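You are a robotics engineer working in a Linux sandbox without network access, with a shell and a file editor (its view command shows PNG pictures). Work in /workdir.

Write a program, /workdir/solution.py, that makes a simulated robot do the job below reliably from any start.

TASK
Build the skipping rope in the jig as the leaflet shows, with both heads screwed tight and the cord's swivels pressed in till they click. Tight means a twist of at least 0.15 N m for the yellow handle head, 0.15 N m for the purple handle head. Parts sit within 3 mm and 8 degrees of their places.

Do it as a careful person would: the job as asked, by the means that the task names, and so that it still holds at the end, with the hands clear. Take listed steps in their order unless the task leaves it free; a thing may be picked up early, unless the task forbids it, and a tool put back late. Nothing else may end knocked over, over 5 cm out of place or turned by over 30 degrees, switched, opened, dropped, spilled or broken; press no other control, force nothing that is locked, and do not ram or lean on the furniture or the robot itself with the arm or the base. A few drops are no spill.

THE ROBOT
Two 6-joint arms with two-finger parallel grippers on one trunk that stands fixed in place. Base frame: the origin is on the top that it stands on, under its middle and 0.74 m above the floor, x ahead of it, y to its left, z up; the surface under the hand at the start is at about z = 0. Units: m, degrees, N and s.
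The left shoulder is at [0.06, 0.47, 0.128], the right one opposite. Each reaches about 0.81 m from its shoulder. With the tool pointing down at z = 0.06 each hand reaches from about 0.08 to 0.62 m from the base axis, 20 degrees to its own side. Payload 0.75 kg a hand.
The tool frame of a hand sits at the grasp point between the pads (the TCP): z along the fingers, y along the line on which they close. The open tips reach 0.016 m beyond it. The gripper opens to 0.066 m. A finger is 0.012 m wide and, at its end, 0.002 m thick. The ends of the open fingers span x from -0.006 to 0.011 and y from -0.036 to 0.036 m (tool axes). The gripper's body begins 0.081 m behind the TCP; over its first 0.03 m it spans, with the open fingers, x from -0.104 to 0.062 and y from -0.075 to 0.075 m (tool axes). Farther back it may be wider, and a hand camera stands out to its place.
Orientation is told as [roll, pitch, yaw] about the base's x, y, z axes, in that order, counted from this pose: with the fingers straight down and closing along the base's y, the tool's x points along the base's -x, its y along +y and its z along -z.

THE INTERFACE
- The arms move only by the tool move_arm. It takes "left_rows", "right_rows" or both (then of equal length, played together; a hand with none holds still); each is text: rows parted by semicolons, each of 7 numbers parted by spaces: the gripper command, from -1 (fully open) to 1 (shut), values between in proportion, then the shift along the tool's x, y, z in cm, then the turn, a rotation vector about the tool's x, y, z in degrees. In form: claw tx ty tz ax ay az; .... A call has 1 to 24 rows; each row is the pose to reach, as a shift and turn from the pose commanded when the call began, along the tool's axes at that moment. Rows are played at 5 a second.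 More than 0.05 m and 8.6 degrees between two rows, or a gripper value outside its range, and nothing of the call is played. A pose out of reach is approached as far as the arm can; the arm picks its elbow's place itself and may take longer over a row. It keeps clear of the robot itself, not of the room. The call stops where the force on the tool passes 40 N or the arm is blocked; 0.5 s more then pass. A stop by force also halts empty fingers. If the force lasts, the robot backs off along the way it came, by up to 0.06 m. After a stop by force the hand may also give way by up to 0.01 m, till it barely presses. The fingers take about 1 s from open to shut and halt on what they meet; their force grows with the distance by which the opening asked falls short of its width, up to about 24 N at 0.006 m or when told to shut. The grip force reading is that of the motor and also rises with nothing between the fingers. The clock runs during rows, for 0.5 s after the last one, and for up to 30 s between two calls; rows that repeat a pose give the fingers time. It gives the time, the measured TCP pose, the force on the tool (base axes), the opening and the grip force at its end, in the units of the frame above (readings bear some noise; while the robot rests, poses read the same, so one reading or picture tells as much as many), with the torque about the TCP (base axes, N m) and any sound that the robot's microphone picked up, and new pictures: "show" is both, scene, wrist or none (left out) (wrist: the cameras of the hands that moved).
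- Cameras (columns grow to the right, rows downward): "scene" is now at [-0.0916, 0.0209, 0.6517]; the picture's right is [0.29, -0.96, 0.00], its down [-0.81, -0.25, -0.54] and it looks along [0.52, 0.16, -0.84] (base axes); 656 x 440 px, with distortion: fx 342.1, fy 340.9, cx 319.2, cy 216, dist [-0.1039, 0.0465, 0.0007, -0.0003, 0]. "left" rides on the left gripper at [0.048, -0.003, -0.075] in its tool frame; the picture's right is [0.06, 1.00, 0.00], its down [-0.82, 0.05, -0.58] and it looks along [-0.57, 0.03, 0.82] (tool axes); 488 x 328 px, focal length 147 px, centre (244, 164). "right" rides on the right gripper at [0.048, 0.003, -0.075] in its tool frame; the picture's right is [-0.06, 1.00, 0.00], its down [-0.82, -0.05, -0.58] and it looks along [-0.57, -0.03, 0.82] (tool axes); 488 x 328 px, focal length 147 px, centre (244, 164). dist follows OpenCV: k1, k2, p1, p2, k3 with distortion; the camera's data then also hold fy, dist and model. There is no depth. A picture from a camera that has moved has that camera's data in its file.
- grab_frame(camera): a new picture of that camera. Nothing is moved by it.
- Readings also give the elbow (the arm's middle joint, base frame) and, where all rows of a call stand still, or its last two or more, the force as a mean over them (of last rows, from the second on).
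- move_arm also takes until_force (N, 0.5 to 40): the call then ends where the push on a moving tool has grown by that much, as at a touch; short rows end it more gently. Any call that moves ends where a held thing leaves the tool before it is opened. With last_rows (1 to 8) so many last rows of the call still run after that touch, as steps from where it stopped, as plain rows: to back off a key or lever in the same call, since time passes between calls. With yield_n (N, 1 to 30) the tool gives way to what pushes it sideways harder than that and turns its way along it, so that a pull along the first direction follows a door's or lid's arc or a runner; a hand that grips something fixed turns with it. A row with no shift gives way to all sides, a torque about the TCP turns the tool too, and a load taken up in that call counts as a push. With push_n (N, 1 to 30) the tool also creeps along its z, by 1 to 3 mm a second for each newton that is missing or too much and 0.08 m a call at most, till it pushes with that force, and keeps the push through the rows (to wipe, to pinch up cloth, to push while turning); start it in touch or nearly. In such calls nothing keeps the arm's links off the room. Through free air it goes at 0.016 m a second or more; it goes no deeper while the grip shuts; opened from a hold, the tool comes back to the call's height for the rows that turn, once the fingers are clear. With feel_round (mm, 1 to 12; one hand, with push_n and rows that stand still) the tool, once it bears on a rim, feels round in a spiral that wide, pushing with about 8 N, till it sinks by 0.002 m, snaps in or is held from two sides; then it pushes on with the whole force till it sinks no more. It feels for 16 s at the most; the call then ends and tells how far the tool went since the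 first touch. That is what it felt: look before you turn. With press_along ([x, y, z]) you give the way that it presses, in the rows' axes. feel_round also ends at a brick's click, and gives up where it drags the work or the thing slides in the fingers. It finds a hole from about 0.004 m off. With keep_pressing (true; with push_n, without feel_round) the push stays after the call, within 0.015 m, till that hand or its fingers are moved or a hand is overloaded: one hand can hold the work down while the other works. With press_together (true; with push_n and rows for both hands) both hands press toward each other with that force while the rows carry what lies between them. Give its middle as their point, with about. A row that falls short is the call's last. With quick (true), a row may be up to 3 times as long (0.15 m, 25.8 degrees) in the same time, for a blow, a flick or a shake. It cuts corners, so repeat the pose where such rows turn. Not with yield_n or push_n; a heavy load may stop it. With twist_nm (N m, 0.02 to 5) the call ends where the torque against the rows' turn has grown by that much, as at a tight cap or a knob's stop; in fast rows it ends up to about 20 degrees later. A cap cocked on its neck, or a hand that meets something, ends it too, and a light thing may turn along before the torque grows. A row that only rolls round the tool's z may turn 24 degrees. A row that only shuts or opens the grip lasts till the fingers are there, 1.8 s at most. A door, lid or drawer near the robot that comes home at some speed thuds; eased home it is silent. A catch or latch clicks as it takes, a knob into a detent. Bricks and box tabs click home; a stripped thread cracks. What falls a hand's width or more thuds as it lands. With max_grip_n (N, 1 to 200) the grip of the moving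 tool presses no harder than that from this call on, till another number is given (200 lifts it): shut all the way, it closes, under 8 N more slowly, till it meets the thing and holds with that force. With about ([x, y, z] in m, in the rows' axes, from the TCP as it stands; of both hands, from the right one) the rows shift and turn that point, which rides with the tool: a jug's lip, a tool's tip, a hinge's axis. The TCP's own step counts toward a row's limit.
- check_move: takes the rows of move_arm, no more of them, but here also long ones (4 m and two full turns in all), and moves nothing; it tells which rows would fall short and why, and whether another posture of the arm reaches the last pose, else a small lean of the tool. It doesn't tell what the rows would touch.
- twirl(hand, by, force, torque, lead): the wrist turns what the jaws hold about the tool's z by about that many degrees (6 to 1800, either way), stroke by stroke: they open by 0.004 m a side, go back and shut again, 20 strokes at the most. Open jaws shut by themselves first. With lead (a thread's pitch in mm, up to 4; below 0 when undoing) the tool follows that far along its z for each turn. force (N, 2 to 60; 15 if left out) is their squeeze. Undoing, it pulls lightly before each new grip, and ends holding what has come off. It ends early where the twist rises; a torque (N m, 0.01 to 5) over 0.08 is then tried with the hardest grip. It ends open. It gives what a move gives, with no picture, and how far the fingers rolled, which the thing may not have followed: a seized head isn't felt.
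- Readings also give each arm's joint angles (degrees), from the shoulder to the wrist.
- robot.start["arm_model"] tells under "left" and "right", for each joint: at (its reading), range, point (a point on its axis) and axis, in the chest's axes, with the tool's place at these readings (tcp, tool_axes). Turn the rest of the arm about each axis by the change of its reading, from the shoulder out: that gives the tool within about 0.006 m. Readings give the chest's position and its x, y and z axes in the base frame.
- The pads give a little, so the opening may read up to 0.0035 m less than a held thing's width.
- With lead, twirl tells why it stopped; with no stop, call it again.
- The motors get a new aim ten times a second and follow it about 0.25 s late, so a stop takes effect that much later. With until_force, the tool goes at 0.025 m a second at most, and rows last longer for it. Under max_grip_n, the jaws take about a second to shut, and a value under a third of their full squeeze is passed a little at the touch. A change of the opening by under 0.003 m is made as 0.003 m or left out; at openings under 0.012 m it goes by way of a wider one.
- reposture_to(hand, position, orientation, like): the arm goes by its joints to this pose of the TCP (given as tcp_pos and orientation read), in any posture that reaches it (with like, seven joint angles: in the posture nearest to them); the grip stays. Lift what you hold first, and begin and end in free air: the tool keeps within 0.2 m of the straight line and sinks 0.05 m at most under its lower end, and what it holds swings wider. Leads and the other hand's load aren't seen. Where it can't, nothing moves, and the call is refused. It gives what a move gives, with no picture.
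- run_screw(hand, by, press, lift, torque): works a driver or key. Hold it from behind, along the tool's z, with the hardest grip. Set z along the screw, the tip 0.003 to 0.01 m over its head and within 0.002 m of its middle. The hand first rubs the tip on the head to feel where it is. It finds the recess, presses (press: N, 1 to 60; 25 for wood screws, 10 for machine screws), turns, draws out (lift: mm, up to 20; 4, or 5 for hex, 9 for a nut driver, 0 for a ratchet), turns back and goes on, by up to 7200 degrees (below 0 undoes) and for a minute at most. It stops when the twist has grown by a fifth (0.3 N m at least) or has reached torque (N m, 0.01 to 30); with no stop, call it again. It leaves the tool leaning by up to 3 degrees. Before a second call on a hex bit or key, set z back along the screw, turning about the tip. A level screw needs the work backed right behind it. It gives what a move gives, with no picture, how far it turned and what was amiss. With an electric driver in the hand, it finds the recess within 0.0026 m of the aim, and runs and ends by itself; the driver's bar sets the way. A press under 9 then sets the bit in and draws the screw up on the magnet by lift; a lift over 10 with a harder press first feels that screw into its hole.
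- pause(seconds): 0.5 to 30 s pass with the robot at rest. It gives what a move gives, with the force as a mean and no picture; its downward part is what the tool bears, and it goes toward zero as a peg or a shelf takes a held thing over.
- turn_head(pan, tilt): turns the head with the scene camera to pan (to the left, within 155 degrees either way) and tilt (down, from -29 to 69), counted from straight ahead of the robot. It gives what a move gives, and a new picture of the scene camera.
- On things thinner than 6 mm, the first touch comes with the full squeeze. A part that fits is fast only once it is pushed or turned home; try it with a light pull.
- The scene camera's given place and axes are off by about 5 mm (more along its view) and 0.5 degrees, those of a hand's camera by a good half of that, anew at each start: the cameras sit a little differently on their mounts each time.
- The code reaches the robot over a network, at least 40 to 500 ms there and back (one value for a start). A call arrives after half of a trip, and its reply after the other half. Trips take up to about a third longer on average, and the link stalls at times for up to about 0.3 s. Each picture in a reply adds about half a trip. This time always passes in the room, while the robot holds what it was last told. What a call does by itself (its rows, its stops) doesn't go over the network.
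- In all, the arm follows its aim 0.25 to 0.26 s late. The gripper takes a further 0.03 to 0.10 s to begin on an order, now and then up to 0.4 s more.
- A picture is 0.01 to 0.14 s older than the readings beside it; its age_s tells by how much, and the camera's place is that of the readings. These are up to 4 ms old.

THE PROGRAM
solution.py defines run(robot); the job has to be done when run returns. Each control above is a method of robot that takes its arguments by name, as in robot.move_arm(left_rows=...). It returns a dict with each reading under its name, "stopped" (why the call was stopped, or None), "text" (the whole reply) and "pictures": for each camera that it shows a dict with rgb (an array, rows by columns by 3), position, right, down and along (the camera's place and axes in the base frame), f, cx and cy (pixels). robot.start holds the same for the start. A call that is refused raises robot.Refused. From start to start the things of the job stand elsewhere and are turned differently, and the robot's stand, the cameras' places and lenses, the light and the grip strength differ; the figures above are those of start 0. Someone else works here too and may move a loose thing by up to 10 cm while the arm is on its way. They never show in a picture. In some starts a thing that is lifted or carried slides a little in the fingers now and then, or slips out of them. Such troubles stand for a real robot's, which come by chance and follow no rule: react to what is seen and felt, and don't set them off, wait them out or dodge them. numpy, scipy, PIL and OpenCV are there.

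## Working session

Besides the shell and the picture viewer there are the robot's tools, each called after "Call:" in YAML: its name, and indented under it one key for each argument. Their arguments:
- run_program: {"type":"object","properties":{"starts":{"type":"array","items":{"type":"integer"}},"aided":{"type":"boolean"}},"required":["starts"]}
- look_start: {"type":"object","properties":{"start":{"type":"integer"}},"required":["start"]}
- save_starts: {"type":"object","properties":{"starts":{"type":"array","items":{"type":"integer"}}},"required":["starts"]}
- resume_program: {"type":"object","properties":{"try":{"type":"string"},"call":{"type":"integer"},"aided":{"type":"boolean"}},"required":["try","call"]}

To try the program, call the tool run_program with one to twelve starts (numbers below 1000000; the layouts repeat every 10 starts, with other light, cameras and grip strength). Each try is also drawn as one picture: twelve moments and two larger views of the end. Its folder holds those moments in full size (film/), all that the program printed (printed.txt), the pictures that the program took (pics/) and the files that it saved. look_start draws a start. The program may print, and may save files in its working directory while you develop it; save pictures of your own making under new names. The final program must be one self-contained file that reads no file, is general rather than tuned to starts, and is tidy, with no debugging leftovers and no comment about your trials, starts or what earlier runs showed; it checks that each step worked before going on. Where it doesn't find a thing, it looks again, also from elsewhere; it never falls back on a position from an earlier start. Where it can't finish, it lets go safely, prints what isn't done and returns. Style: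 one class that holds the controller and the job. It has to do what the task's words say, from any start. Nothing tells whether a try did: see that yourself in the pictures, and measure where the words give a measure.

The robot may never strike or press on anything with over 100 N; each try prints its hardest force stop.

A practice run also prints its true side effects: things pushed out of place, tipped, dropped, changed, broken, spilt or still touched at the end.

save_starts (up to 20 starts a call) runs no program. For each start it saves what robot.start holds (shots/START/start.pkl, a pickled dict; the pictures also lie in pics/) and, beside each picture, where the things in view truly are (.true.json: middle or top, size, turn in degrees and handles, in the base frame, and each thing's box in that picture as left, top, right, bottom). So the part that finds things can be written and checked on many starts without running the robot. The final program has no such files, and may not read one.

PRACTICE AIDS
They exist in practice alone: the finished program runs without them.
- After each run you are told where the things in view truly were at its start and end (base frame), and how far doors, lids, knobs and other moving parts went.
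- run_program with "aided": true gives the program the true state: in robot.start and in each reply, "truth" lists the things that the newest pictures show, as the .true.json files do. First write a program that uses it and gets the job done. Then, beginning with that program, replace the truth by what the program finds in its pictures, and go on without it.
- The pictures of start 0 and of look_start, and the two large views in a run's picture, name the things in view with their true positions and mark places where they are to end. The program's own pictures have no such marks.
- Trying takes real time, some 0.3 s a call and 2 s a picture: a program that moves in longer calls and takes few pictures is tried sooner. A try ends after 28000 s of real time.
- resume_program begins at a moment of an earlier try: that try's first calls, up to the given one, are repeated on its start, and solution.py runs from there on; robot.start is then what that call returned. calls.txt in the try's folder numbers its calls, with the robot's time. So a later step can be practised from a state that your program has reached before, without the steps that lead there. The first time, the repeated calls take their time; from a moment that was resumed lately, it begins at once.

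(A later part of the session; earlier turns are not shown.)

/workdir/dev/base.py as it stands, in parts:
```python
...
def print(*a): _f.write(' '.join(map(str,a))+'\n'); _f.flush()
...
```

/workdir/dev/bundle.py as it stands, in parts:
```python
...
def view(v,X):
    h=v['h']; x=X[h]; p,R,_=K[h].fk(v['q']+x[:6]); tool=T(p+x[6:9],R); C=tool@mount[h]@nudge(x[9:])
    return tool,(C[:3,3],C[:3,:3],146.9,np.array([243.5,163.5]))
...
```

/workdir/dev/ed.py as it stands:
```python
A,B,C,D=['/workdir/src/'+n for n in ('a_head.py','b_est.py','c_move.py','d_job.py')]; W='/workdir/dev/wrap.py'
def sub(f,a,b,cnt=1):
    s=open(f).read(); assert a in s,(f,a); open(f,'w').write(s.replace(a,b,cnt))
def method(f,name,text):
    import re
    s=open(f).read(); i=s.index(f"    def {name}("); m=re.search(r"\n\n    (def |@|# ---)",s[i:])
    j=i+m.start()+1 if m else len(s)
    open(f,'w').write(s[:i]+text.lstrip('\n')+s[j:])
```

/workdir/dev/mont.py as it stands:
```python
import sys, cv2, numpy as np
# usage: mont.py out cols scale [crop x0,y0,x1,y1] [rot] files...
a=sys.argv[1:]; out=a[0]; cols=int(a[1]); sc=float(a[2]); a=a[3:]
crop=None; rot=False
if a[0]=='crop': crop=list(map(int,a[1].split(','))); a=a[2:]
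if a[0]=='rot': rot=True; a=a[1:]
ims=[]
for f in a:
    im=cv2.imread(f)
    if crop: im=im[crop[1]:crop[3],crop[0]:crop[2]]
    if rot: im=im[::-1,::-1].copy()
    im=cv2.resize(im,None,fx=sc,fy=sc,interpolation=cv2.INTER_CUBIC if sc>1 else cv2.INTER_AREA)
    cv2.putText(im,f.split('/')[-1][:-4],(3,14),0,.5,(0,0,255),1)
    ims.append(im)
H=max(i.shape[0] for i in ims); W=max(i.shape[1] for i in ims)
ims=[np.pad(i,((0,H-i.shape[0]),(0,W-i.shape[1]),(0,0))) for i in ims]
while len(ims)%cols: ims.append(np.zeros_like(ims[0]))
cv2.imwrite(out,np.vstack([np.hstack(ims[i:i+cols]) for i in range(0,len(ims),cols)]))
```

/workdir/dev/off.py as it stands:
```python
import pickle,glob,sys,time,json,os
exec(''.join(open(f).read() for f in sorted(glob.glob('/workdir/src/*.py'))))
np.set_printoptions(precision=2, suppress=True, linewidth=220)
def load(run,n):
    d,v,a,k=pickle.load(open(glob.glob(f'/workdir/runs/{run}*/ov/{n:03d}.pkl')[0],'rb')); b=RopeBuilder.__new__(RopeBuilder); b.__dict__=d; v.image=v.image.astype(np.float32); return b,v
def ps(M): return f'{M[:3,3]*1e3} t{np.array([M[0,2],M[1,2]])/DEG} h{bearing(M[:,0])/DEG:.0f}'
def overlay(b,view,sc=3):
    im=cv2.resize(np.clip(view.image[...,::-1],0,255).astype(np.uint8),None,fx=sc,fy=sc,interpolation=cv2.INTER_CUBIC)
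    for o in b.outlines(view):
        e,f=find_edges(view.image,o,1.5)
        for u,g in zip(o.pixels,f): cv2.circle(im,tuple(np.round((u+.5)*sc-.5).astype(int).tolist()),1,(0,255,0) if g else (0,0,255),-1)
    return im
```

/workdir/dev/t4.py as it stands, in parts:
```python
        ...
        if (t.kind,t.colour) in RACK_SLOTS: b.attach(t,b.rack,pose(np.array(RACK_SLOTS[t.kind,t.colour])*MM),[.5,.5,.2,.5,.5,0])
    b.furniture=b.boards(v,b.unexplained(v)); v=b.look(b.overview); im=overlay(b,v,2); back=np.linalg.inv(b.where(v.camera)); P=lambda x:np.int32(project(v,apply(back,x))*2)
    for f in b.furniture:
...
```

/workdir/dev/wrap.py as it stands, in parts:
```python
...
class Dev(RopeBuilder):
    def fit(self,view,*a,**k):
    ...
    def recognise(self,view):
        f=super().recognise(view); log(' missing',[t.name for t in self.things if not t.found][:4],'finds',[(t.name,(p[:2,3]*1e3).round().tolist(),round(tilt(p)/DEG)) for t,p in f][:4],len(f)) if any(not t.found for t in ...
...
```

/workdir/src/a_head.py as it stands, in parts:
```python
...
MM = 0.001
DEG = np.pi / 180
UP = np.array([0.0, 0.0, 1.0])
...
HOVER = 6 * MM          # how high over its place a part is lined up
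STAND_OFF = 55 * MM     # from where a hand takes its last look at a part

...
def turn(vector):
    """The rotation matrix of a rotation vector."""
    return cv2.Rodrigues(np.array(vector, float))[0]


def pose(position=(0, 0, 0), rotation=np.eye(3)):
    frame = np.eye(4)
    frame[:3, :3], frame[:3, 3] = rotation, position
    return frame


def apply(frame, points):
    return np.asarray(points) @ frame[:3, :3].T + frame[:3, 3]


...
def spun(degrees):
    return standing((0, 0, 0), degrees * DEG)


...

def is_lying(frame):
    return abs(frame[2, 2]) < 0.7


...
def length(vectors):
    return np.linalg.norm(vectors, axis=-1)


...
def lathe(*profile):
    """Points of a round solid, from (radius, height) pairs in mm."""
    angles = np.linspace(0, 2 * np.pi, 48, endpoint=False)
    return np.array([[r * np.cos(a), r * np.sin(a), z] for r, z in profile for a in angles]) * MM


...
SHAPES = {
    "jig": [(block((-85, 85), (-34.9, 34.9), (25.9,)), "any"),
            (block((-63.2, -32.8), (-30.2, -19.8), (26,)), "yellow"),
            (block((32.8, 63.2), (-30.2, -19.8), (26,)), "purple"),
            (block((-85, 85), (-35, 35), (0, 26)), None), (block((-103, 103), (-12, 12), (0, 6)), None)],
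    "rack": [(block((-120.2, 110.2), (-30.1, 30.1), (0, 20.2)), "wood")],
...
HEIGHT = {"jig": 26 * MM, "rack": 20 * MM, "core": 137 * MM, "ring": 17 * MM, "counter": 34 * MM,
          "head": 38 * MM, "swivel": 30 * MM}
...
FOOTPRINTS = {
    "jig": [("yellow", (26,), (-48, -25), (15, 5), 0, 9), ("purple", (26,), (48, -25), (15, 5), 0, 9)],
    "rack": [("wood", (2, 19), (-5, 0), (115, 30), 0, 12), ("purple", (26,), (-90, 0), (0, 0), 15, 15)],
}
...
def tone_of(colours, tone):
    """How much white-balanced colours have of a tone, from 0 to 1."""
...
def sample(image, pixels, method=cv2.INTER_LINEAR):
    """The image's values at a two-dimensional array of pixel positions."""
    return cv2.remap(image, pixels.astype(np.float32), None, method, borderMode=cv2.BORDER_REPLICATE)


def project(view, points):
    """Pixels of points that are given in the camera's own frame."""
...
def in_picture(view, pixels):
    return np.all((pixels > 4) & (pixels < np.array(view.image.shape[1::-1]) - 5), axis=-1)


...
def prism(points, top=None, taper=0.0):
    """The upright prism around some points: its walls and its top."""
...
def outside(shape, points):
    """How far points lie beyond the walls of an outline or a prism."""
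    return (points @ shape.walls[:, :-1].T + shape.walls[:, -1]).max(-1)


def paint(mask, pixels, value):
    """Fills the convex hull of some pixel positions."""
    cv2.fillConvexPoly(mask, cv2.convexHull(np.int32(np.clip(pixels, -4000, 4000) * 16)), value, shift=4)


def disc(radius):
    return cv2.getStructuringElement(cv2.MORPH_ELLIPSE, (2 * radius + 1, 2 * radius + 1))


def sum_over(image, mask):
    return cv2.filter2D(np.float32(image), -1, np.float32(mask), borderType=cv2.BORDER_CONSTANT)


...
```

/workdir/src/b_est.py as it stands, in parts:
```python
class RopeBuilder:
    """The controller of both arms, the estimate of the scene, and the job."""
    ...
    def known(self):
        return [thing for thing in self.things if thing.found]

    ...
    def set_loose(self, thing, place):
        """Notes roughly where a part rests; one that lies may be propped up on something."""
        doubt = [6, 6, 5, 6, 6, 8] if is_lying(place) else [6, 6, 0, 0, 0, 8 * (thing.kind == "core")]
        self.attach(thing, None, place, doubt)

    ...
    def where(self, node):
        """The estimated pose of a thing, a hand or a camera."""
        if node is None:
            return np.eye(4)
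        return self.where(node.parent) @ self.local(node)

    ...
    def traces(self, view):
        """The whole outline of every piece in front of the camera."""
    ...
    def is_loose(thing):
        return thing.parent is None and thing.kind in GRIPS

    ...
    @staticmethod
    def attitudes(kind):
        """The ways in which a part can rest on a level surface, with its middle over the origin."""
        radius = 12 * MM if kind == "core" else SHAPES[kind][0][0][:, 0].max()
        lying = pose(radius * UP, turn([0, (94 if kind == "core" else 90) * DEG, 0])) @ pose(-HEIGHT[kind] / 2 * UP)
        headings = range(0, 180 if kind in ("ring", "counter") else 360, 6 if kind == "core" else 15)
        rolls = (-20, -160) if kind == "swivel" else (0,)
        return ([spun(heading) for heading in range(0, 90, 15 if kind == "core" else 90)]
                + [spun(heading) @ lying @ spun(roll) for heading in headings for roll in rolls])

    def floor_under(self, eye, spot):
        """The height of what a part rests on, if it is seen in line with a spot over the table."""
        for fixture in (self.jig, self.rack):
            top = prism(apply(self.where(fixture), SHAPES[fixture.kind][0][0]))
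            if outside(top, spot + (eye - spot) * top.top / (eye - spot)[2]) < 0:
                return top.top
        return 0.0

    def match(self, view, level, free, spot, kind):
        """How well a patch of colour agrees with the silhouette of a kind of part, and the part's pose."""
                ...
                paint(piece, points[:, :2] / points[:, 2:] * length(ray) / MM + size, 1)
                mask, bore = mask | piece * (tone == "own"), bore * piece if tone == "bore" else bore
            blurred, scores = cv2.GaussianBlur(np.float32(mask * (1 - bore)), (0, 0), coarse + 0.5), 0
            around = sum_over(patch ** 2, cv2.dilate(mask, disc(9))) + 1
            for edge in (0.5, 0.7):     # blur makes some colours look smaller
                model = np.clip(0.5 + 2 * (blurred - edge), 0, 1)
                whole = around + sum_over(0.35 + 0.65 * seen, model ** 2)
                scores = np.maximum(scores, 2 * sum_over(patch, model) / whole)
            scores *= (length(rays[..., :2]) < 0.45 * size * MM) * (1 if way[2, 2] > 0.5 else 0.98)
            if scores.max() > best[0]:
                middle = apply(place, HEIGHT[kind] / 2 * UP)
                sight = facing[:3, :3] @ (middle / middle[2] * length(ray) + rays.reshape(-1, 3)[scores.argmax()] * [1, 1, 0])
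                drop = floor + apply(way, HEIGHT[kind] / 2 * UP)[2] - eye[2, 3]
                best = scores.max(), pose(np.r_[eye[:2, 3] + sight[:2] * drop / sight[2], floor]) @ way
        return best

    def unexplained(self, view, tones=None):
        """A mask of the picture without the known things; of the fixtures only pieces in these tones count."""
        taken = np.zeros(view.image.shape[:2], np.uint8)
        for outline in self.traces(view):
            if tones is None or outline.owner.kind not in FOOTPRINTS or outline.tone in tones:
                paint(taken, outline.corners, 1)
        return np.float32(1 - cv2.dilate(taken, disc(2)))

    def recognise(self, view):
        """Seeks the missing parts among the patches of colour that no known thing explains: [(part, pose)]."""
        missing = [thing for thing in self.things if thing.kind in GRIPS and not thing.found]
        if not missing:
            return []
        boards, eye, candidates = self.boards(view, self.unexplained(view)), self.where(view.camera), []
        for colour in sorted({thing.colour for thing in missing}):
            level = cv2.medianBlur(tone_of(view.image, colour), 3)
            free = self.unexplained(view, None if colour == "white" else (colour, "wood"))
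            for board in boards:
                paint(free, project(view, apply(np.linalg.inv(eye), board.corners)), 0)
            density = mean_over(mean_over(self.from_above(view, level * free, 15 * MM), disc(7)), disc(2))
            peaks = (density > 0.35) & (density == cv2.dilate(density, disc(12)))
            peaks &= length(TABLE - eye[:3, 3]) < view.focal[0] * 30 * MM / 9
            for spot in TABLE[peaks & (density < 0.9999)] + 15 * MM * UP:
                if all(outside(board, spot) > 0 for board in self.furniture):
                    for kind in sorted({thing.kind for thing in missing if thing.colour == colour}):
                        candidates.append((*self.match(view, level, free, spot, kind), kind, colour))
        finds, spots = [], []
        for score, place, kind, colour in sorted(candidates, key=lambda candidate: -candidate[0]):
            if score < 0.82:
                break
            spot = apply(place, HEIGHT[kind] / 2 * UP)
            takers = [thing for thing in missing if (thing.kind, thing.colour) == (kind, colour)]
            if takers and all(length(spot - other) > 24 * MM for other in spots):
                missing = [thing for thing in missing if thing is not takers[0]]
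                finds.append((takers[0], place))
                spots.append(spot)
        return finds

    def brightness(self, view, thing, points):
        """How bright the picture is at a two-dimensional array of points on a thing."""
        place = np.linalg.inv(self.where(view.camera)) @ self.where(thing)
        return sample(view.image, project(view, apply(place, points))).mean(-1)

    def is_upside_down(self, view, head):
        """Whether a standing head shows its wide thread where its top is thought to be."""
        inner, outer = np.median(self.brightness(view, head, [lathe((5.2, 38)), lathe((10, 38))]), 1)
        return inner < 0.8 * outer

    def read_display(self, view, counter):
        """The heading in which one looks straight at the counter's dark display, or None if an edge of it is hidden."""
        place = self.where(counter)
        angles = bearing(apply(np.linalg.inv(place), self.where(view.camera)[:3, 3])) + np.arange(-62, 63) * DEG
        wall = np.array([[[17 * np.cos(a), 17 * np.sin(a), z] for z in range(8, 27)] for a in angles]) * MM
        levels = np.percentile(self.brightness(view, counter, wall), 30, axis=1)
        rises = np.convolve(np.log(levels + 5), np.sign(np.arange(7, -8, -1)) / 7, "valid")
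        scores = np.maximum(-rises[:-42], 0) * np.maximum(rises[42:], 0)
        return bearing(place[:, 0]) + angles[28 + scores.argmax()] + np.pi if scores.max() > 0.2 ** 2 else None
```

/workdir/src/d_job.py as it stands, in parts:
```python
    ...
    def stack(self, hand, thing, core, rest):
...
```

View /workdir/v/a.jpg

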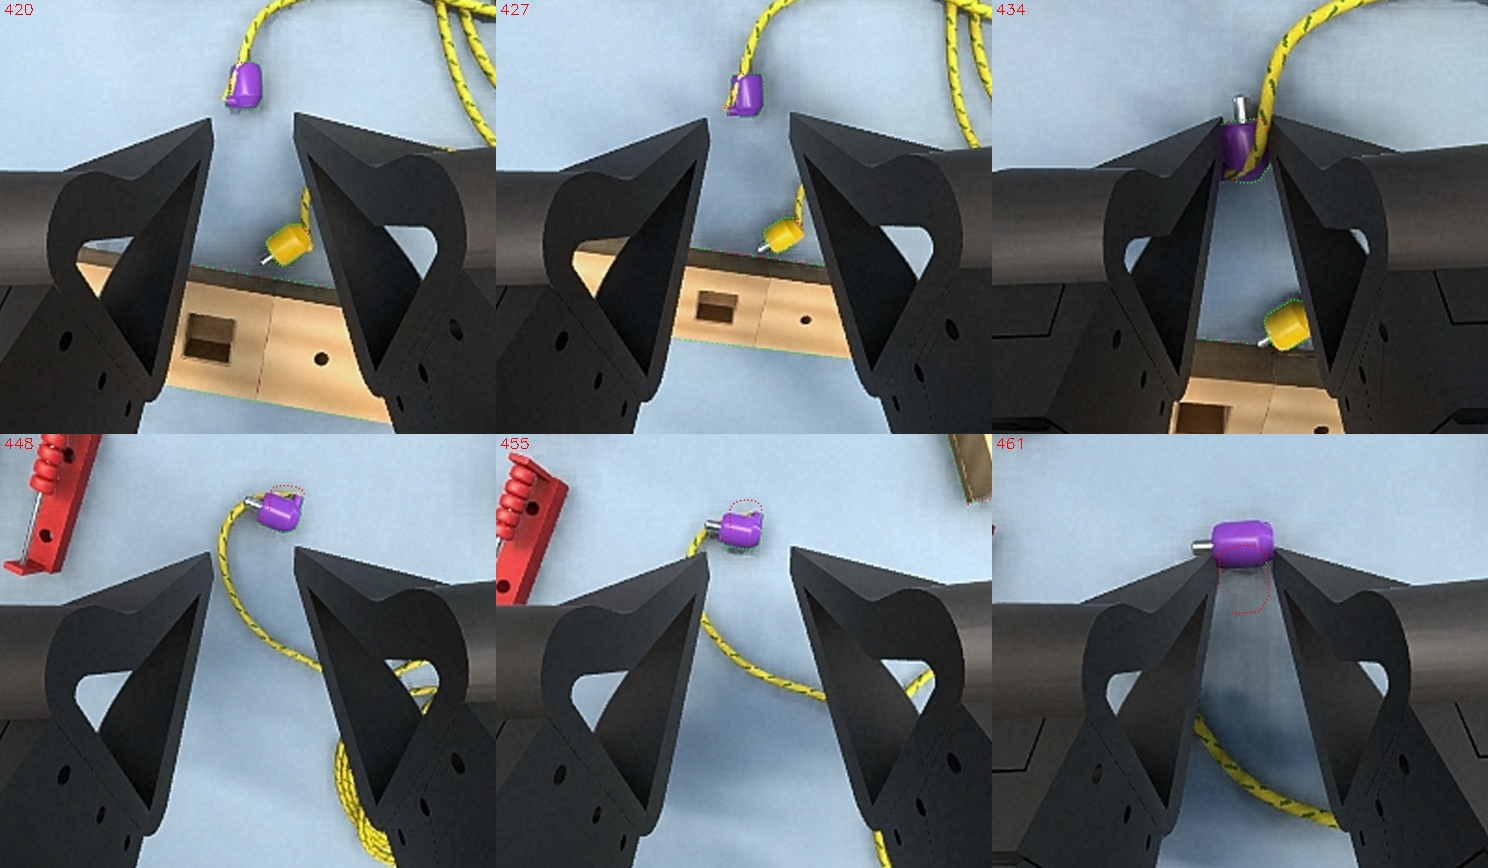

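```bash
cd /workdir && grep -v '^settle' runs/022_start47/out.txt | grep -v "N'\]$" | cut -c1-210 | sed -n '/STEP 26/,/SETBACK 158/p'; echo; grep -v '^settle' runs/022_start42/out.txt | cut -c1-160 | sed -n '/STEP 26/,/SETBACK 62/p'; grep -v '^settle' runs/022_start45/out.txt | cut -c1-160 | sed -n '/DROP.*purple head/,/SETBACK 286/p'
```

```text
STEP 26 purple core on jig
grasp 29 purple core 32 2 mid [176.1 -46.3 72.5] axis [-0. -0. 10.]
true [0.174, -0.046, 0.072] yaw -96.0 tilt 0
look 34 left
look 39 left HELD 0.5 [50.8 -0.9 82.1] t[-31.1 0.5] h-157
look 39 left HELD 0.6 [44.7 -1.6 90.9] t[-29.6 0.9] h-157
look 39 left HELD 0.5 [50.8 -0.9 82.1] t[-31.1 0.5] h-157
DROP 42 purple core [249.5 17. 136.2] t[ 9.3 -28.7] h106
SETBACK 43 the purple core has slipped out of the fingers ['set_core', 'enter', 'travel', 'route', 'follow', 'play', 'set_jaws', 'play', 'play', 'play']
look 47 left
missing ['purple core'] finds [] 0
look 50 scene
missing ['purple core'] finds [('purple core', [210.0, -30.0], 0)] 1
look 50 scene
grasp 52 purple core 32 2 mid [206.8 -29.9 68.5] axis [ 0. -0. 10.]
true [0.195, -0.027, 0.088] yaw -93.0 tilt 0
look 57 left
grasp 60 purple core 32 2 mid [197.1 -28. 68.5] axis [ 0. -0. 10.]
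true [0.195, -0.027, 0.088] yaw -93.0 tilt 0
look 65 left
look 71 left pcor:0.4 HELD 0.4 [51.5 0.3 81.8] t[-30.2 -0.4] h23
look 71 left HELD 0.6 [40.1 0.4 74.2] t[-30.7 -0.5] h24
DROP 74 purple core [266.5 28.9 128. ] t[-12.4 -28.5] h66
SETBACK 75 the purple core has slipped out of the fingers ['set_core', 'enter', 'travel', 'route', 'follow', 'play', 'set_jaws', 'play', 'play', 'play']
look 79 left
missing ['purple core'] finds [('purple core', [47.0, -254.0], 94)] 1
look 79 left
grasp 79 purple core 32 2 mid [ 86.8 -198.7 12. ] axis [ 5.9 8.1 -0.7]
true [0.231, 0.005, 0.068] yaw -108.0 tilt 0
SETBACK 79 there is no way to take hold of the purple core ['set_core', 'fetch', '_grasp', 'grasp']
grasp 81 purple core 32 2 mid [ 86.8 -198.7 12. ] axis [ 5.9 8.1 -0.7]
true [0.231, 0.005, 0.068] yaw -108.0 tilt 0
SETBACK 81 there is no way to take hold of the purple core ['set_core', 'fetch', '_grasp', 'grasp']
grasp 83 purple core 32 2 mid [ 86.8 -198.7 12. ] axis [ 5.9 8.1 -0.7]
true [0.231, 0.005, 0.068] yaw -108.0 tilt 0
SETBACK 83 there is no way to take hold of the purple core ['set_core', 'fetch', '_grasp', 'grasp']
FAILED purple core there is no way to take hold of the purple core
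STEP 85 yellow core on jig
grasp 88 yellow core 32 2 mid [ 171. -105.7 72.5] axis [-0.1 -0. 10. ]
true [0.168, -0.104, 0.072] yaw -96.0 tilt 0
look 93 left
look 98 left HELD 0.6 [49.8 -0.5 81.8] t[-29.8 0.4] h-157
look 98 left HELD 0.7 [44.4 0. 87.6] t[-28.5 0.1] h-160
look 98 left HELD 0.6 [49.8 -0.5 81.8] t[-29.8 0.4] h-157
DROP 101 yellow core [309.6 132.8 143.9] t[-24. -19.] h35
SETBACK 102 the yellow core has slipped out of the fingers ['set_core', 'enter', 'travel', 'route', 'follow', 'play', 'set_jaws', 'play', 'play', 'play']
look 106 left
missing ['yellow core'] finds [('yellow core', [219.0, 83.0], 94)] 1
look 106 left
grasp 108 yellow core 75 3 mid [256.8 150.3 9.6] axis [ 4.7 8.8 -0.7]
true [0.256, 0.152, 0.012] yaw -38.0 tilt 94
look 114 left
look 121 left HELD 0.8 [ 81.6 0.2 -10.9] t[-55.1 0.4] h34
put_down 122 yellow core 106
look 123 left HELD 0.8 [ 81.5 0.2 -11.2] t[-55. 0.4] h40
look 133 left
true [0.263, 0.468, 0.012] yaw -105.0 tilt 94
grasp 136 yellow core 0 6 mid [267.1 468.3 12.1] axis [10. -0. -0.6]
true [0.263, 0.468, 0.012] yaw -105.0 tilt 94
look 141 left
> 144 257.3 move_arm left {} [0.2954, 0.4687, 0.0297] F[-1.1, -0.3, 5.0] M[-0.01, -0.71, -0.03] w0.0445 g0.1 ['stops so far: 1, the hardest at 44 N', 'stopped in row 8 (left hand): the force on the tool passed 
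SETBACK 144 the left hand stopped: stopped in row 8 (left hand): the force on the tool passed its limit at 44 N (the readings are from after the stop); the comman ['set_core', 'fetch', '_grasp', 'grasp', 'glide
grasp 148 yellow core 0 6 mid [266.6 468.3 12.3] axis [10. -0. -0.7]
true [0.263, 0.468, 0.012] yaw -105.0 tilt 94
look 154 left
> 158 269.8 move_arm left {} [0.2937, 0.4698, 0.0269] F[-2.8, -0.4, 8.1] M[0.01, -1.37, 0.02] w0.0445 g0.1 ['stops so far: 2, the hardest at 52 N', 'stopped in row 3 (left hand): the force on the tool passed it
SETBACK 158 the left hand stopped: stopped in row 3 (left hand): the force on the tool passed its limit at 52 N (the readings are from after the stop); the comman ['set_core', 'fetch', '_grasp', 'grasp', 'settl

STEP 26 purple core on jig
grasp 29 purple core 32 2 mid [213.3 -45.7 72.5] axis [-0. -0.1 10. ]
true [0.207, -0.045, 0.072] yaw -114.0 tilt 0
look 34 left
look 45 left HELD 0.6 [53.1 -0.9 81.8] t[-30.9 0.7] h-156
look 45 left HELD 0.6 [47.2 -1. 85.4] t[-29.4 0.8] h-158
look 45 left HELD 0.6 [53.1 -0.9 81.8] t[-30.9 0.7] h-156
DROP 48 purple core [305.3 48.5 147.3] t[-22.9 -21.2] h40
SETBACK 49 the purple core has slipped out of the fingers ['set_core', 'enter', 'travel', 'route', 'follow', 'play', 'set_jaws', 'play', 'play', 'play']
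look 53 left
missing ['purple core'] finds [('purple core', [29.0, -239.0], 94)] 1
look 53 left
grasp 55 purple core 75 3 mid [ 72.6 -186.6 12.3] axis [ 6.7 7.4 -0.7]
true [0.26, 0.002, 0.068] yaw -124.0 tilt 0
look 61 left pcor:0.0 pswi:0.1
missing ['purple core'] finds [('purple core', [271.0, 4.0], 94)] 1
look 61 left
grasp 62 purple core 32 2 mid [313.8 49.2 3.4] axis [ 6.9 7.2 -1. ]
true [0.26, 0.002, 0.068] yaw -124.0 tilt 0
SETBACK 62 there is no way to take hold of the purple core ['set_core', 'fetch', '_grasp', 'grasp']
DROP 281 purple head [411.5 343. 85.2] t[ 0.1 -0.1] h179
SETBACK 282 the purple head has slipped out of the fingers ['screw_head', 'enter', 'travel', 'route', 'follow', 'play', 'set_jaws', 'play', 'play', 'play']
look 286 left
missing ['purple head'] finds [('purple head', [408.0, 400.0], 90)] 1
look 286 left
grasp 286 purple head 0 1 mid [408.1 381.4 13.1] axis [ -0.7 -10. -0.6]
true [0.402, 0.377, 0.016] yaw -7.0 tilt 90
SETBACK 286 there is no way to take hold of the purple head ['screw_head', 'fetch', '_grasp', 'grasp']
```

```bash
cd /workdir && cp -r src src_022 && cat > dev/t10.py <<'E'
exec(open('/workdir/dev/off.py').read())
b,v=load('022_start47',141)
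for t in b.known():
    if b.is_loose(t): print(t.name,(b.where(t)[:2,3]*1e3).round())
# steel test on lying swivels
for run,ns in (('022_start40',(379,420,427,434,436,448,455,461)),('022_start41',(373,))):
  for n in ns:
    b,v=load(run,n); b.fallen=True; b.fit(v)
    for s in b.swivels.values():
        if not s.found or s.parent is b.rack: continue
        sup=s.support
        if s.parent is None:
            s.found=False; f=b.recognise(v)
            f=[p for t,p in f if t is s]
            if not f: print(n,s.name,'not recognised',round(sup,2)); s.found=True; continue
            b.set_loose(s,f[0]); b.fit(v)
        r=[]
        for zs in (range(1,7),range(33,39)):
            P=np.array([lathe((3.5,z)) for z in zs]); place=np.linalg.inv(b.where(v.camera))@b.where(s)
            c=sample(v.image,project(v,apply(place,P))); g=c.mean(-1)
            col=np.maximum(tone_of(c,'yellow'),tone_of(c,'purple')).max(1)
            r.append((np.median(g.std(1)/g.mean(1)*(1-col))).round(3))
        print(n,s.name,'sup',round(sup,2),round(s.support,2),'axis',b.where(s)[:3,2],'dist',round(length(place[:3,3]),3),r)
    cv2.imwrite(f'/tmp/o{n}.jpg',overlay(b,v))
E
python3 dev/t10.py
```

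```text
yellow core [199. 468.]
purple core [  47. -254.]
yellow head [440. 262.]
purple head [477. 466.]
purple ring [190. 397.]
yellow ring [247. 588.]
yellow ring [254. 375.]
purple ring [336. 284.]
purple ring [205. 267.]
yellow ring [275. 309.]
yellow ring [269. 253.]
purple ring [185. 317.]
white counter [432. 367.]
yellow ring [388. 570.]
purple ring [443. 521.]
379 yellow swivel sup 0.87 0.7 axis [-0.93  0.35 -0.1 ] dist 0.152 [np.float32(0.012), np.float32(0.36)]
420 yellow swivel sup 0.9 0.89 axis [ 0.99 -0.15  0.04] dist 0.16 [np.float32(0.423), np.float32(0.031)]
420 purple swivel sup 0.84 0.81 axis [-0.69 -0.72  0.01] dist 0.157 [np.float32(0.001), np.float32(0.02)]
427 yellow swivel sup 0.92 0.88 axis [ 0.98 -0.18  0.04] dist 0.182 [np.float32(0.369), np.float32(0.024)]
427 purple swivel sup 0.84 0.81 axis [-0.67 -0.74  0.06] dist 0.151 [np.float32(0.0), np.float32(0.015)]
434 yellow swivel sup 0.97 1.0 axis [-0.91  0.4   0.13] dist 0.147 [np.float32(0.066), np.float32(0.364)]
434 purple swivel sup 0.66 0.66 axis [-0.68 -0.73  0.03] dist 0.099 [np.float32(0.354), np.float32(0.048)]
436 yellow swivel sup 1.0 0.95 axis [-0.95  0.3   0.08] dist 0.156 [np.float32(0.041), np.float32(0.337)]
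436 purple swivel sup 0.7 0.7 axis [-0.69 -0.72  0.07] dist 0.1 [np.float32(0.306), np.float32(0.016)]
448 yellow swivel not recognised 0.33
448 purple swivel sup 0.5 1.0 axis [-0.12  0.99  0.08] dist 0.155 [np.float32(0.222), np.float32(0.016)]
455 yellow swivel sup 0.48 0.58 axis [-0.95  0.3   0.12] dist 0.269 [np.float32(0.0), np.float32(0.046)]
455 purple swivel sup 0.49 1.0 axis [-0.09  0.99  0.08] dist 0.156 [np.float32(0.287), np.float32(0.008)]
461 yellow swivel not recognised 0.0
461 purple swivel sup 0.38 0.38 axis [0.94 0.35 0.04] dist 0.103 [np.float32(0.0), np.float32(0.035)]
373 yellow swivel sup 0.69 0.69 axis [-0.97  0.22 -0.06] dist 0.243 [np.float32(0.019), np.float32(0.346)]
```

```bash
cd /workdir && cat > /tmp/e1.py <<'E'
exec(open('/workdir/dev/ed.py').read())
# ---- vision
method(B,'is_upside_down','''
    def is_upside_down(self, view, thing):
        """Whether a head shows its wide thread, or a swivel its shiny pin, where its top is thought to be."""
        if thing.kind == "head" and self.where(thing)[2, 2] > 0.7:
            inner, outer = np.median(self.colours(view, thing, [lathe((5.2, 38)), lathe((10, 38))]).mean(-1), 1)
            return inner < 0.8 * outer
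        if thing.kind == "swivel" and is_lying(self.where(thing)):
            colours = self.colours(view, thing, [lathe((3.5, z)) for z in (*range(1, 7), *range(33, 39))])
            grey = 1 - np.maximum(tone_of(colours, "yellow"), tone_of(colours, "purple")).max(1)
            sheen = grey * colours.mean(-1).std(1) / colours.mean((1, 2))
            return np.median(sheen[6:]) > np.median(sheen[:6]) + 0.1
        return False
''')
method(B,'brightness','''
    def colours(self, view, thing, points):
        """The picture's colours at a two-dimensional array of points on a thing."""
        place = np.linalg.inv(self.where(view.camera)) @ self.where(thing)
        return sample(view.image, project(view, apply(place, points)))
''')
sub(B,"np.percentile(self.brightness(view, counter, wall), 30, axis=1)","np.percentile(self.colours(view, counter, wall).mean(-1), 30, axis=1)")
sub(B,"""            scores *= (length(rays[..., :2]) < 0.45 * size * MM) * (1 if way[2, 2] > 0.5 else 0.98)
            if scores.max() > best[0]:
                middle = apply(place, HEIGHT[kind] / 2 * UP)
                sight = facing[:3, :3] @ (middle / middle[2] * length(ray) + rays.reshape(-1, 3)[scores.argmax()] * [1, 1, 0])
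                drop = floor + apply(way, HEIGHT[kind] / 2 * UP)[2] - eye[2, 3]
                best = scores.max(), pose(np.r_[eye[:2, 3] + sight[:2] * drop / sight[2], floor]) @ way
        return best
""","""            scores *= (length(rays[..., :2]) < 0.45 * size * MM) * (1 if way[2, 2] > 0.5 else 0.98)
            DBG.append((scores.max(), way[2,2]))
            if scores.max() > best[0]:
                middle = apply(place, HEIGHT[kind] / 2 * UP)
                sight = facing[:3, :3] @ (middle / middle[2] * length(ray) + rays.reshape(-1, 3)[scores.argmax()] * [1, 1, 0])
                drop = floor + apply(way, HEIGHT[kind] / 2 * UP)[2] - eye[2, 3]
                best = scores.max(), pose(np.r_[eye[:2, 3] + sight[:2] * drop / sight[2], floor]) @ way
        return best
""")
E
python3 /tmp/e1.py; cat > dev/t11.py <<'E'
exec(open('/workdir/dev/off.py').read())
DBG=[]
m0=RopeBuilder.match
def m(self,view,level,free,spot,kind):
    DBG.clear(); r=m0(self,view,level,free,spot,kind)
    if r[0]>.6: print('    spot',(spot[:2]*1e3).round(),'stand %.2f lie %.2f'%(max([s for s,w in DBG if w>.5],default=0),max([s for s,w in DBG if w<.5],default=0)),round(float(r[0]),2),(r[1][:3,3]*1e3).round(),r[1][:3,2].round(1))
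    return r
RopeBuilder.match=m
import re
for run in ('022_start42','022_start47','022_start49'):
    L=open(f'/workdir/runs/{run}/out.txt').read().split('\n')
    for i,l in enumerate(L):
        if l.startswith('missing') and 'core' in l.split('finds')[0]:
            n=int(L[i-1].split()[1]); b,v=load(run,n); name=l.split("'")[1]
            print(run,n,v.camera.name,(b.where(v.camera)[:3,3]*1e3).round(),next((x for x in L[i:] if x.startswith('true')),''))
            for t in b.things:
                if t.name==name: t.found=False; t.parent=None
            f=b.recognise(v); print('   ->',[((p[:3,3]*1e3).round(),p[:3,2].round(1)) for t,p in f])
E
python3 dev/t11.py
```

```text
022_start42 53 left [366. 104. 184.] true [0.26, 0.002, 0.068] yaw -124.0 tilt 0
    spot [  90. -170.] stand 0.74 lie 0.92 0.92 [  30. -237.   17.] [ 0.7  0.7 -0.1]
    spot [266.   0.] stand 0.75 lie 0.70 0.75 [265.  -0.   0.] [0. 0. 1.]
   -> [(array([  30., -237.,   17.]), array([ 0.7,  0.7, -0.1]))]
022_start42 61 left [  67. -164.  159.] true [0.26, 0.002, 0.068] yaw -124.0 tilt 0
    spot [276.  10.] stand 0.70 lie 0.84 0.84 [269.   4.  17.] [ 0.8  0.6 -0.1]
   -> [(array([269.,   4.,  17.]), array([ 0.8,  0.6, -0.1]))]
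022_start42 97 left [317. 132. 179.] true [0.254, 0.057, 0.012] yaw 113.0 tilt 94
    spot [242.  12.] stand 0.72 lie 0.87 0.87 [231. -16.  17.] [ 0.4  0.9 -0.1]
    spot [ 374. -192.] stand 0.34 lie 0.63 0.63 [ 408. -146.   17.] [-0.6 -0.8 -0.1]
   -> [(array([231., -16.,  17.]), array([ 0.4,  0.9, -0.1]))]
022_start42 175 left [389. 416. 169.] true [0.335, 0.437, 0.068] yaw 23.0 tilt 0
   -> []
022_start42 178 scene [-92.  27. 657.] true [0.335, 0.437, 0.068] yaw 23.0 tilt 0
    spot [348. 440.] stand 0.99 lie 0.93 0.99 [347. 439.   0.] [0. 0. 1.]
    spot [ 390. -182.] stand 0.35 lie 0.63 0.63 [ 382. -209.   17.] [ 0.2  1.  -0.1]
    spot [ 394. -140.] stand 0.34 lie 0.62 0.62 [ 382. -210.   17.] [ 0.2  1.  -0.1]
    spot [432. 520.] stand 0.80 lie 0.91 0.91 [330. 425.  17.] [ 0.7  0.7 -0.1]
   -> [(array([347., 439.,   0.]), array([0., 0., 1.]))]
022_start47 47 left [222.  96. 178.] true [0.195, -0.027, 0.088] yaw -93.0 tilt 0
   -> []
022_start47 50 scene [-90.  26. 649.] true [0.195, -0.027, 0.088] yaw -93.0 tilt 0
    spot [268. -40.] stand 0.88 lie 0.81 0.88 [211. -30.   0.] [0. 0. 1.]
   -> [(array([211., -30.,   0.]), array([0., 0., 1.]))]
022_start47 79 left [295. 103. 168.] true [0.231, 0.005, 0.068] yaw -108.0 tilt 0
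    spot [  80. -206.] stand 0.84 lie 0.87 0.87 [  40. -263.   17.] [ 0.6  0.8 -0.1]
    spot [234.   2.] stand 0.69 lie 0.73 0.73 [226. -13.  17.] [-0.4 -0.9 -0.1]
   -> [(array([  40., -263.,   17.]), array([ 0.6,  0.8, -0.1]))]
022_start47 106 left [372. 182. 185.] true [0.256, 0.152, 0.012] yaw -38.0 tilt 94
    spot [234. 104.] stand 0.38 lie 0.92 0.92 [220.  83.  17.] [ 0.5  0.9 -0.1]
    spot [ 334. -192.] stand 0.34 lie 0.64 0.64 [ 355. -199.   17.] [ 0.4  0.9 -0.1]
   -> [(array([220.,  83.,  17.]), array([ 0.5,  0.9, -0.1]))]
022_start47 207 left [233. 416. 171.] true [0.281, 0.414, 0.068] yaw 162.0 tilt 0
    spot [374. 412.] stand 0.80 lie 0.80 0.8 [337. 410.  17.] [ 1.  -0.1 -0.1]
   -> []
022_start47 209 scene [-88.  27. 648.] true [0.281, 0.414, 0.068] yaw 162.0 tilt 0
    spot [288. 416.] stand 0.98 lie 0.94 0.98 [287. 416.   0.] [0. 0. 1.]
    spot [360. 492.] stand 0.78 lie 0.90 0.9 [276. 402.  17.] [ 0.7  0.7 -0.1]
    spot [ 388. -120.] stand 0.36 lie 0.64 0.64 [386. -65.  17.] [-0.  -1.  -0.1]
   -> [(array([287., 416.,   0.]), array([0., 0., 1.]))]
022_start49 49 left [267. 141. 179.] true [0.274, 0.098, 0.012] yaw 151.0 tilt 94
    spot [270.  46.] stand 0.43 lie 0.66 0.66 [262.  25.  17.] [ 0.3  0.9 -0.1]
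   -> []
022_start49 52 scene [-86.  28. 644.] true [0.274, 0.098, 0.012] yaw 151.0 tilt 94
    spot [272.  54.] stand 0.64 lie 0.94 0.94 [266.  39.  17.] [ 0.2  1.  -0.1]
   -> [(array([266.,  39.,  17.]), array([ 0.2,  1. , -0.1]))]
022_start49 79 left [171.  45. 177.] true [0.236, 0.034, 0.023] yaw 18.0 tilt 105
    spot [240.  18.] stand 0.28 lie 0.68 0.68 [245.  58.  17.] [-0.1 -1.  -0.1]
    spot [284. -80.] stand 0.32 lie 0.64 0.64 [231.  41.  17.] [ 0.2 -1.  -0.1]
    spot [ 382. -168.] stand 0.30 lie 0.72 0.72 [ 402. -111.   17.] [-0.3 -0.9 -0.1]
   -> []
022_start49 82 scene [-86.  28. 644.] true [0.236, 0.034, 0.023] yaw 18.0 tilt 105
    spot [242.  20.] stand 0.44 lie 0.85 0.85 [233. -20.  17.] [ 0.2  1.  -0.1]
    spot [252.  86.] stand 0.48 lie 0.86 0.86 [233. -21.  17.] [ 0.2  1.  -0.1]
    spot [ 394. -154.] stand 0.36 lie 0.65 0.65 [ 406. -104.   17.] [-0.3 -0.9 -0.1]
   -> [(array([233., -21.,  17.]), array([ 0.2,  1. , -0.1]))]
```

```bash
cd /workdir && cat > /tmp/e2.py <<'E'
exec(open('/workdir/dev/ed.py').read())
sub(A,'''def is_lying(frame):''','''def in_line(eye, spot, height):
    """The point at a height on the line of sight to a spot."""
    return eye + (spot - eye) * (height - eye[2]) / (spot - eye)[2]


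def is_lying(frame):''')
method(B,'attitudes','''
    def attitudes(kind):
        """The ways in which a part can stand, and those in which it can lie, with its middle over the origin."""
        radius = 12 * MM if kind == "core" else SHAPES[kind][0][0][:, 0].max()
        lying = pose(radius * UP, turn([0, (94 if kind == "core" else 90) * DEG, 0])) @ pose(-HEIGHT[kind] / 2 * UP)
        headings = range(0, 180 if kind in ("ring", "counter") else 360, 6 if kind == "core" else 15)
        rolls = (-20, -160) if kind == "swivel" else (0,)
        return ([spun(heading) for heading in range(0, 90, 15 if kind == "core" else 90)],
                [spun(heading) @ lying @ spun(roll) for heading in headings for roll in rolls])
''')
method(B,'floor_under','''
    def floor_under(self, eye, spot):
        """The point on the table or on a fixture that a low part rests on, if it is seen in line with a spot."""
        for fixture in (self.jig, self.rack):
            top = prism(apply(self.where(fixture), SHAPES[fixture.kind][0][0]))
            if outside(top, in_line(eye, spot, top.top + LOW)) < 0:
                return in_line(eye, spot, top.top + LOW) - LOW * UP
        return in_line(eye, spot, LOW) - LOW * UP
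''')
sub(A,'''STAND_OFF = 55 * MM ''','''LOW = 15 * MM           # the height at which pictures are searched for parts
STAND_OFF = 55 * MM ''')
method(B,'match','''
    def match(self, view, level, free, spot, kind, ways):
        """Compares the colour round a spot with a part's silhouettes: the best score, its floor point and attitude."""
        eye, size, middle = self.where(view.camera), 130 if kind == "core" else 48, HEIGHT[kind] / 2 * UP
        floor = self.floor_under(eye[:3, 3], spot)
        ray = floor + apply(ways[0], middle) - eye[:3, 3]
        facing = pose(eye[:3, 3], Rotation.align_vectors([ray], [UP])[0].as_matrix())
        rays = np.stack(np.meshgrid(*[np.arange(-size, size + 1) * MM] * 2, [length(ray)]), -1)[:, :, 0]
        pixels = project(view, apply(np.linalg.inv(eye) @ facing, rays))
        seen = sample(free, pixels) * in_picture(view, pixels)
        patch, results = sample(level, pixels) * seen, []
        for way in ways:
            place = np.linalg.inv(facing) @ pose(floor) @ way
            mask, bore = np.zeros(seen.shape, np.uint8), int(kind == "ring")
            for points, tone in SHAPES[kind]:
                points, piece = apply(place, points), 0 * mask
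                paint(piece, points[:, :2] / points[:, 2:] * length(ray) / MM + size, 1)
                mask, bore = mask | piece * (tone == "own"), bore * piece if tone == "bore" else bore
            blurred = cv2.GaussianBlur(np.float32(mask * (1 - bore)), (0, 0), length(ray) / view.focal[0] / MM + 0.5)
            around, scores = sum_over(patch ** 2, cv2.dilate(mask, disc(9))) + 1, 0
            for edge in (0.5, 0.7):     # blur makes some colours look smaller
                model = np.clip(0.5 + 2 * (blurred - edge), 0, 1)
                whole = around + sum_over(0.35 + 0.65 * seen, model ** 2)
                scores = np.maximum(scores, 2 * sum_over(patch, model) / whole)
            scores *= length(rays[..., :2]) < 0.45 * size * MM
            over = apply(way, middle)[2]
            sighted = in_line(eye[:3, 3], apply(facing, rays.reshape(-1, 3)[scores.argmax()]), floor[2] + over)
            results.append((scores.max(), sighted - over * UP, way))
        return max(results, key=lambda result: result[0])

    def guesses(self, view, level, free, spot, kind):
        """The best pose of a part that stands at a patch of colour, and of one that lies there, with their scores."""
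        eye = self.where(view.camera)[:3, 3]
        may_lie = kind in ("core", "swivel") or (self.fallen and length(spot - eye) < 1.3 * MM * view.focal[0])
        for ways, odds in zip(self.attitudes(kind), (1, 0.98) if may_lie else (1,)):
            first = np.r_[in_line(eye, spot, apply(ways[0], HEIGHT[kind] / 2 * UP)[2])[:2], LOW]
            _, floor, way = self.match(view, level, free, first, kind, ways)
            score, floor, way = self.match(view, level, free, floor + LOW * UP, kind, [way])
            yield odds * score, pose(floor) @ way
''')
method(B,'unexplained','''
    def unexplained(self, view, tones=None):
        """A mask of the picture without the known things; of the fixtures only pieces in these tones count."""
        taken = np.zeros(view.image.shape[:2], np.uint8)
        for outline in self.traces(view):
            if tones is None or outline.owner.kind not in FOOTPRINTS or outline.tone in tones:
                paint(taken, outline.corners, 1)
        return np.float32(1 - cv2.dilate(taken, disc(2)))
''')
sub(B,'''            free = self.unexplained(view, None if colour == "white" else (colour, "wood"))
''','''            if colour == "yellow":      # of which the wood has a tinge
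                level = np.where(self.unexplained(view, ["wood"]), level, np.maximum(2.5 * level - 1.5, 0))
            free = self.unexplained(view, None if colour == "white" else [colour])
''')
sub(B,"level * free, 15 * MM), disc(7))","level * free, LOW), disc(7))")
sub(B,"+ 15 * MM * UP:\n","+ LOW * UP:\n")
sub(B,"""                        candidates.append((*self.match(view, level, free, spot, kind), kind, colour))""",
"""                        candidates += [(*guess, kind, colour) for guess in self.guesses(view, level, free, spot, kind)]""")
E
python3 /tmp/e2.py; cat > dev/t11.py <<'E'
exec(open('/workdir/dev/off.py').read())
m0=RopeBuilder.guesses
def m(self,view,level,free,spot,kind):
    r=list(m0(self,view,level,free,spot,kind))
    if max(s for s,p in r)>.75: print('    spot',(spot[:2]*1e3).round(),[round(float(s),2) for s,p in r])
    return r
RopeBuilder.guesses=m
for run in ('022_start42','022_start47','022_start49'):
    L=open(f'/workdir/runs/{run}/out.txt').read().split('\n')
    for i,l in enumerate(L):
        if l.startswith('missing') and 'core' in l.split('finds')[0]:
            n=int(L[i-1].split()[1]); b,v=load(run,n); name=l.split("'")[1]
            print(run,n,v.camera.name,next((x for x in L[i:] if x.startswith('true')),''))
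            for t in b.things:
                if t.name==name: t.found=False; t.parent=None
            f=b.recognise(v); print('   ->',[f"{(apply(p,[0,0,.068])*1e3).round()} {p[:3,2].round(1)}" for t,p in f])
E
python3 dev/t11.py; head -30 dev/t3.py dev/t4.py dev/t5.py dev/t6.py dev/t8.py | cut -c1-200 | head -90
```

```text
022_start42 53 left true [0.26, 0.002, 0.068] yaw -124.0 tilt 0
    spot [  90. -170.] [0.92, 0.9]
    spot [212. -54.] [0.92, 0.89]
    spot [264.  -2.] [0.91, 0.9]
   -> ['[265.  -0.  68.] [0. 0. 1.]']
022_start42 61 left true [0.26, 0.002, 0.068] yaw -124.0 tilt 0
    spot [276.  10.] [0.68, 0.91]
   -> ['[304.  30.  12.] [ 0.8  0.6 -0.1]']
022_start42 97 left true [0.254, 0.057, 0.012] yaw 113.0 tilt 94
    spot [240.   8.] [0.56, 0.87]
   -> ['[261.  52.  12.] [ 0.4  0.9 -0.1]']
022_start42 175 left true [0.335, 0.437, 0.068] yaw 23.0 tilt 0
   -> []
022_start42 178 scene true [0.335, 0.437, 0.068] yaw 23.0 tilt 0
    spot [348. 440.] [0.98, 0.91]
    spot [432. 520.] [0.98, 0.91]
   -> ['[346. 439.  68.] [0. 0. 1.]']
022_start47 47 left true [0.195, -0.027, 0.088] yaw -93.0 tilt 0
    spot [ 180. -152.] [0.74, 0.87]
    spot [194. -48.] [0.74, 0.85]
   -> ['[189. -94.  32.] [-0.1 -1.  -0.1]']
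022_start47 50 scene true [0.195, -0.027, 0.088] yaw -93.0 tilt 0
    spot [210. -30.] [0.98, 0.85]
    spot [268. -40.] [0.98, 0.84]
   -> ['[199. -28.  88.] [0. 0. 1.]']
022_start47 79 left true [0.231, 0.005, 0.068] yaw -108.0 tilt 0
    spot [  80. -206.] [0.88, 0.87]
    spot [194. -58.] [0.87, 0.9]
    spot [232.   0.] [0.86, 0.9]
   -> ['[217. -19.  32.] [-0.6 -0.8 -0.1]']
022_start47 106 left true [0.256, 0.152, 0.012] yaw -38.0 tilt 94
    spot [234. 104.] [0.34, 0.9]
   -> ['[259. 149.  12.] [ 0.5  0.9 -0.1]']
022_start47 207 left true [0.281, 0.414, 0.068] yaw 162.0 tilt 0
    spot [374. 412.] [0.94, 0.76]
   -> ['[283. 414.  68.] [0. 0. 1.]']
022_start47 209 scene true [0.281, 0.414, 0.068] yaw 162.0 tilt 0
    spot [288. 416.] [0.98, 0.92]
    spot [360. 492.] [0.98, 0.92]
   -> ['[287. 415.  68.] [0. 0. 1.]']
022_start49 49 left true [0.274, 0.098, 0.012] yaw 151.0 tilt 94
   -> []
022_start49 52 scene true [0.274, 0.098, 0.012] yaw 151.0 tilt 94
    spot [272.  54.] [0.64, 0.94]
   -> ['[281. 106.  12.] [ 0.2  1.  -0.1]']
022_start49 79 left true [0.236, 0.034, 0.023] yaw 18.0 tilt 105
    spot [234. -20.] [0.66, 0.88]
   -> ['[244.  36.  12.] [ 0.2  1.  -0.1]']
022_start49 82 scene true [0.236, 0.034, 0.023] yaw 18.0 tilt 105
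    spot [238.  -8.] [0.57, 0.95]
    spot [252.  86.] [0.47, 0.95]
   -> ['[246.  42.  12.] [ 0.2  1.  -0.1]']
==> dev/t3.py <==
exec(open('/workdir/dev/off.py').read())
class Fake:
    def __init__(s,st): s.start=st
    def grab_frame(s,camera): return s.start
ims=[]
for cam in ('scene','left'):
  k=0
  for i in range(20):
    b=RopeBuilder(Fake(pickle.load(open(f'shots/{i}/start.pkl','rb')))); v=b.snap(b.overview if cam=='scene' else b.left.camera)
    T=[t for t in json.load(open(f'shots/{i}/pics/000_{cam}.true.json'))['things'] if 'counter' in t['name'] and 'box' in t]
    if not T or k>=10: continue
    k+=1; x0,y0,x1,y1=T[0]['box']; c=cv2.getRectSubPix(np.clip(v.image,0,255).astype(np.uint8),(50,50),((x0+x1)//2+.5,(y0+y1)//2+.5)).astype(np.float32)
    r,g,bl=np.moveaxis(c,-1,0); lev=c.max(-1)+20; w=(r-bl)/lev
    t=np.clip((w+.125)/.1,0,1)*np.clip((.3-(c.max(-1)-c.min(-1))/lev)/.1,0,1)*np.clip((lev-75)/30,0,1)
    ims.append(cv2.resize(np.vstack([c[...,::-1],np.dstack([t*255]*3)]).astype(np.uint8),None,fx=3,fy=3,interpolation=cv2.INTER_NEAREST))
while len(ims)%10: ims.append(0*ims[0])
cv2.imwrite('v/a.png',np.vstack([np.hstack(ims[i:i+10]) for i in range(0,len(ims),10)]))

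==> dev/t4.py <==
exec(open('/workdir/dev/off.py').read())
class Fake:
    def __init__(s,st): s.start=st
    def grab_frame(s,camera): return s.start
ims=[]
for i in map(int,sys.argv[1:]):
    b=RopeBuilder(Fake(pickle.load(open(f'shots/{i}/start.pkl','rb')))); v=b.snap(b.overview)
    for f in (b.jig,b.rack): b.find_fixture(v,f)
    for t in b.things:
        if (t.kind,t.colour) in RACK_SLOTS: b.attach(t,b.rack,pose(np.array(RACK_SLOTS[t.kind,t.colour])*MM),[.5,.5,.2,.5,.5,0])
    b.furniture=b.boards(v,b.unexplained(v)); v=b.look(b.overview); im=overlay(b,v,2); back=np.linalg.inv(b.where(v.camera)); P=lambda x:np.int32(project(v,apply(back,x))*2)
    for f in b.furniture:
        for u in P(TABLE[np.abs(outside(f,TABLE))<.001]): cv2.circle(im,tuple(u.tolist()),1,(255,0,0))
    for sc,p,k,c in b.candidates:
        if k=='counter' and sc>.5: cv2.putText(im,'%.2f'%sc,tuple(P(p[:3,3]).tolist()),0,.5,(0,0,255),1)
    ims.append(im[120:620,200:1000])
cv2.imwrite('v/a.png',np.vstack([np.hstack(ims[i:i+2]) for i in range(0,len(ims),2)]))

==> dev/t5.py <==
exec(open('/workdir/dev/off.py').read())
ns=sorted(int(os.path.basename(f)[:3]) for f in glob.glob('runs/016_start20/ov/*.pkl'))[-8:]
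def rect(n,plane,off=0):
    b,v=load('016',n); T=np.linalg.inv(b.where(v.camera))@b.where(b.left)
    a=np.arange(-140,140,.5); z=np.arange(-260,30,.5); A,Z=np.meshgrid(a,z)
    P=np.stack([A,0*A+off,Z] if plane=='x' else [0*A+off,A,Z],-1)*MM
    im=sample(v.image,project(v,apply(T,P)),cv2.INTER_CUBIC)
    im=np.ascontiguousarray((np.clip(im[...,::-1]/255,0,1)**.55*255).astype(np.uint8))
    for k in range(-120,140,20):
        for zz in range(-240,30,20): cv2.circle(im,((k+140)*2,(zz+260)*2),1,(0,0,255),-1)
        cv2.putText(im,str(k),((k+140)*2-12,12),0,.35,(0,0,255))
    for zz in range(-240,30,20): cv2.putText(im,str(zz),(0,(zz+260)*2+4),0,.35,(0,0,255))
    print(n,np.linalg.inv(T)[:3,3]*1e3)
    return im
cv2.imwrite('v/a.png',np.hstack([rect(ns[0],'y'),rect(ns[2],'x'),rect(ns[4],'y')]))

==> dev/t6.py <==
exec(open('/workdir/dev/off.py').read())
for run in ('013_start20','015_start22','015_start21','015_start25','015_start26'):
    o=[]
    for f in sorted(glob.glob(f'runs/{run}/ov/*.pkl')):
        n=int(f[-7:-4]); b,v=load(run,n)
        c=[t for t in b.known() if t.kind=='counter']
        if not c or v.camera.name!='left': continue
        c=c[0]; P=np.linalg.inv(b.where(v.camera))@b.where(c)
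        if length(P[:3,3])>.185 or not in_picture(v,project(v,P[:3,3])): continue
        b.fit(v)
        if c.shown<.6: continue
        c.faced=False; b.read_display(v,c); o.append(f"{n}:{bearing(b.where(c)[:,0])/DEG:.0f}{'*' if c.faced else ''}({b.dbg[0]:.2f},{b.dbg[1]})")
    print(run,*o)

==> dev/t8.py <==
exec(open('/workdir/dev/dry.py').read())
b=Dry(5); b.v=1
for c in ('purple','yellow'): b.do(c,b.set_core,c)
for c in POCKET: b.attach(b.heads[c],b.cores[c],pose(HEAD_SEAT*UP),[0]*6)
b.park(b.left)
b.do('sw',b.press_swivel,'yellow')
```

```bash
cd /workdir && python3 dev/mont.py v/a.jpg 3 0.33 runs/022_start42/ov/061.jpg runs/022_start47/ov/047.jpg runs/022_start47/ov/079.jpg
```

```text
(no output)
```

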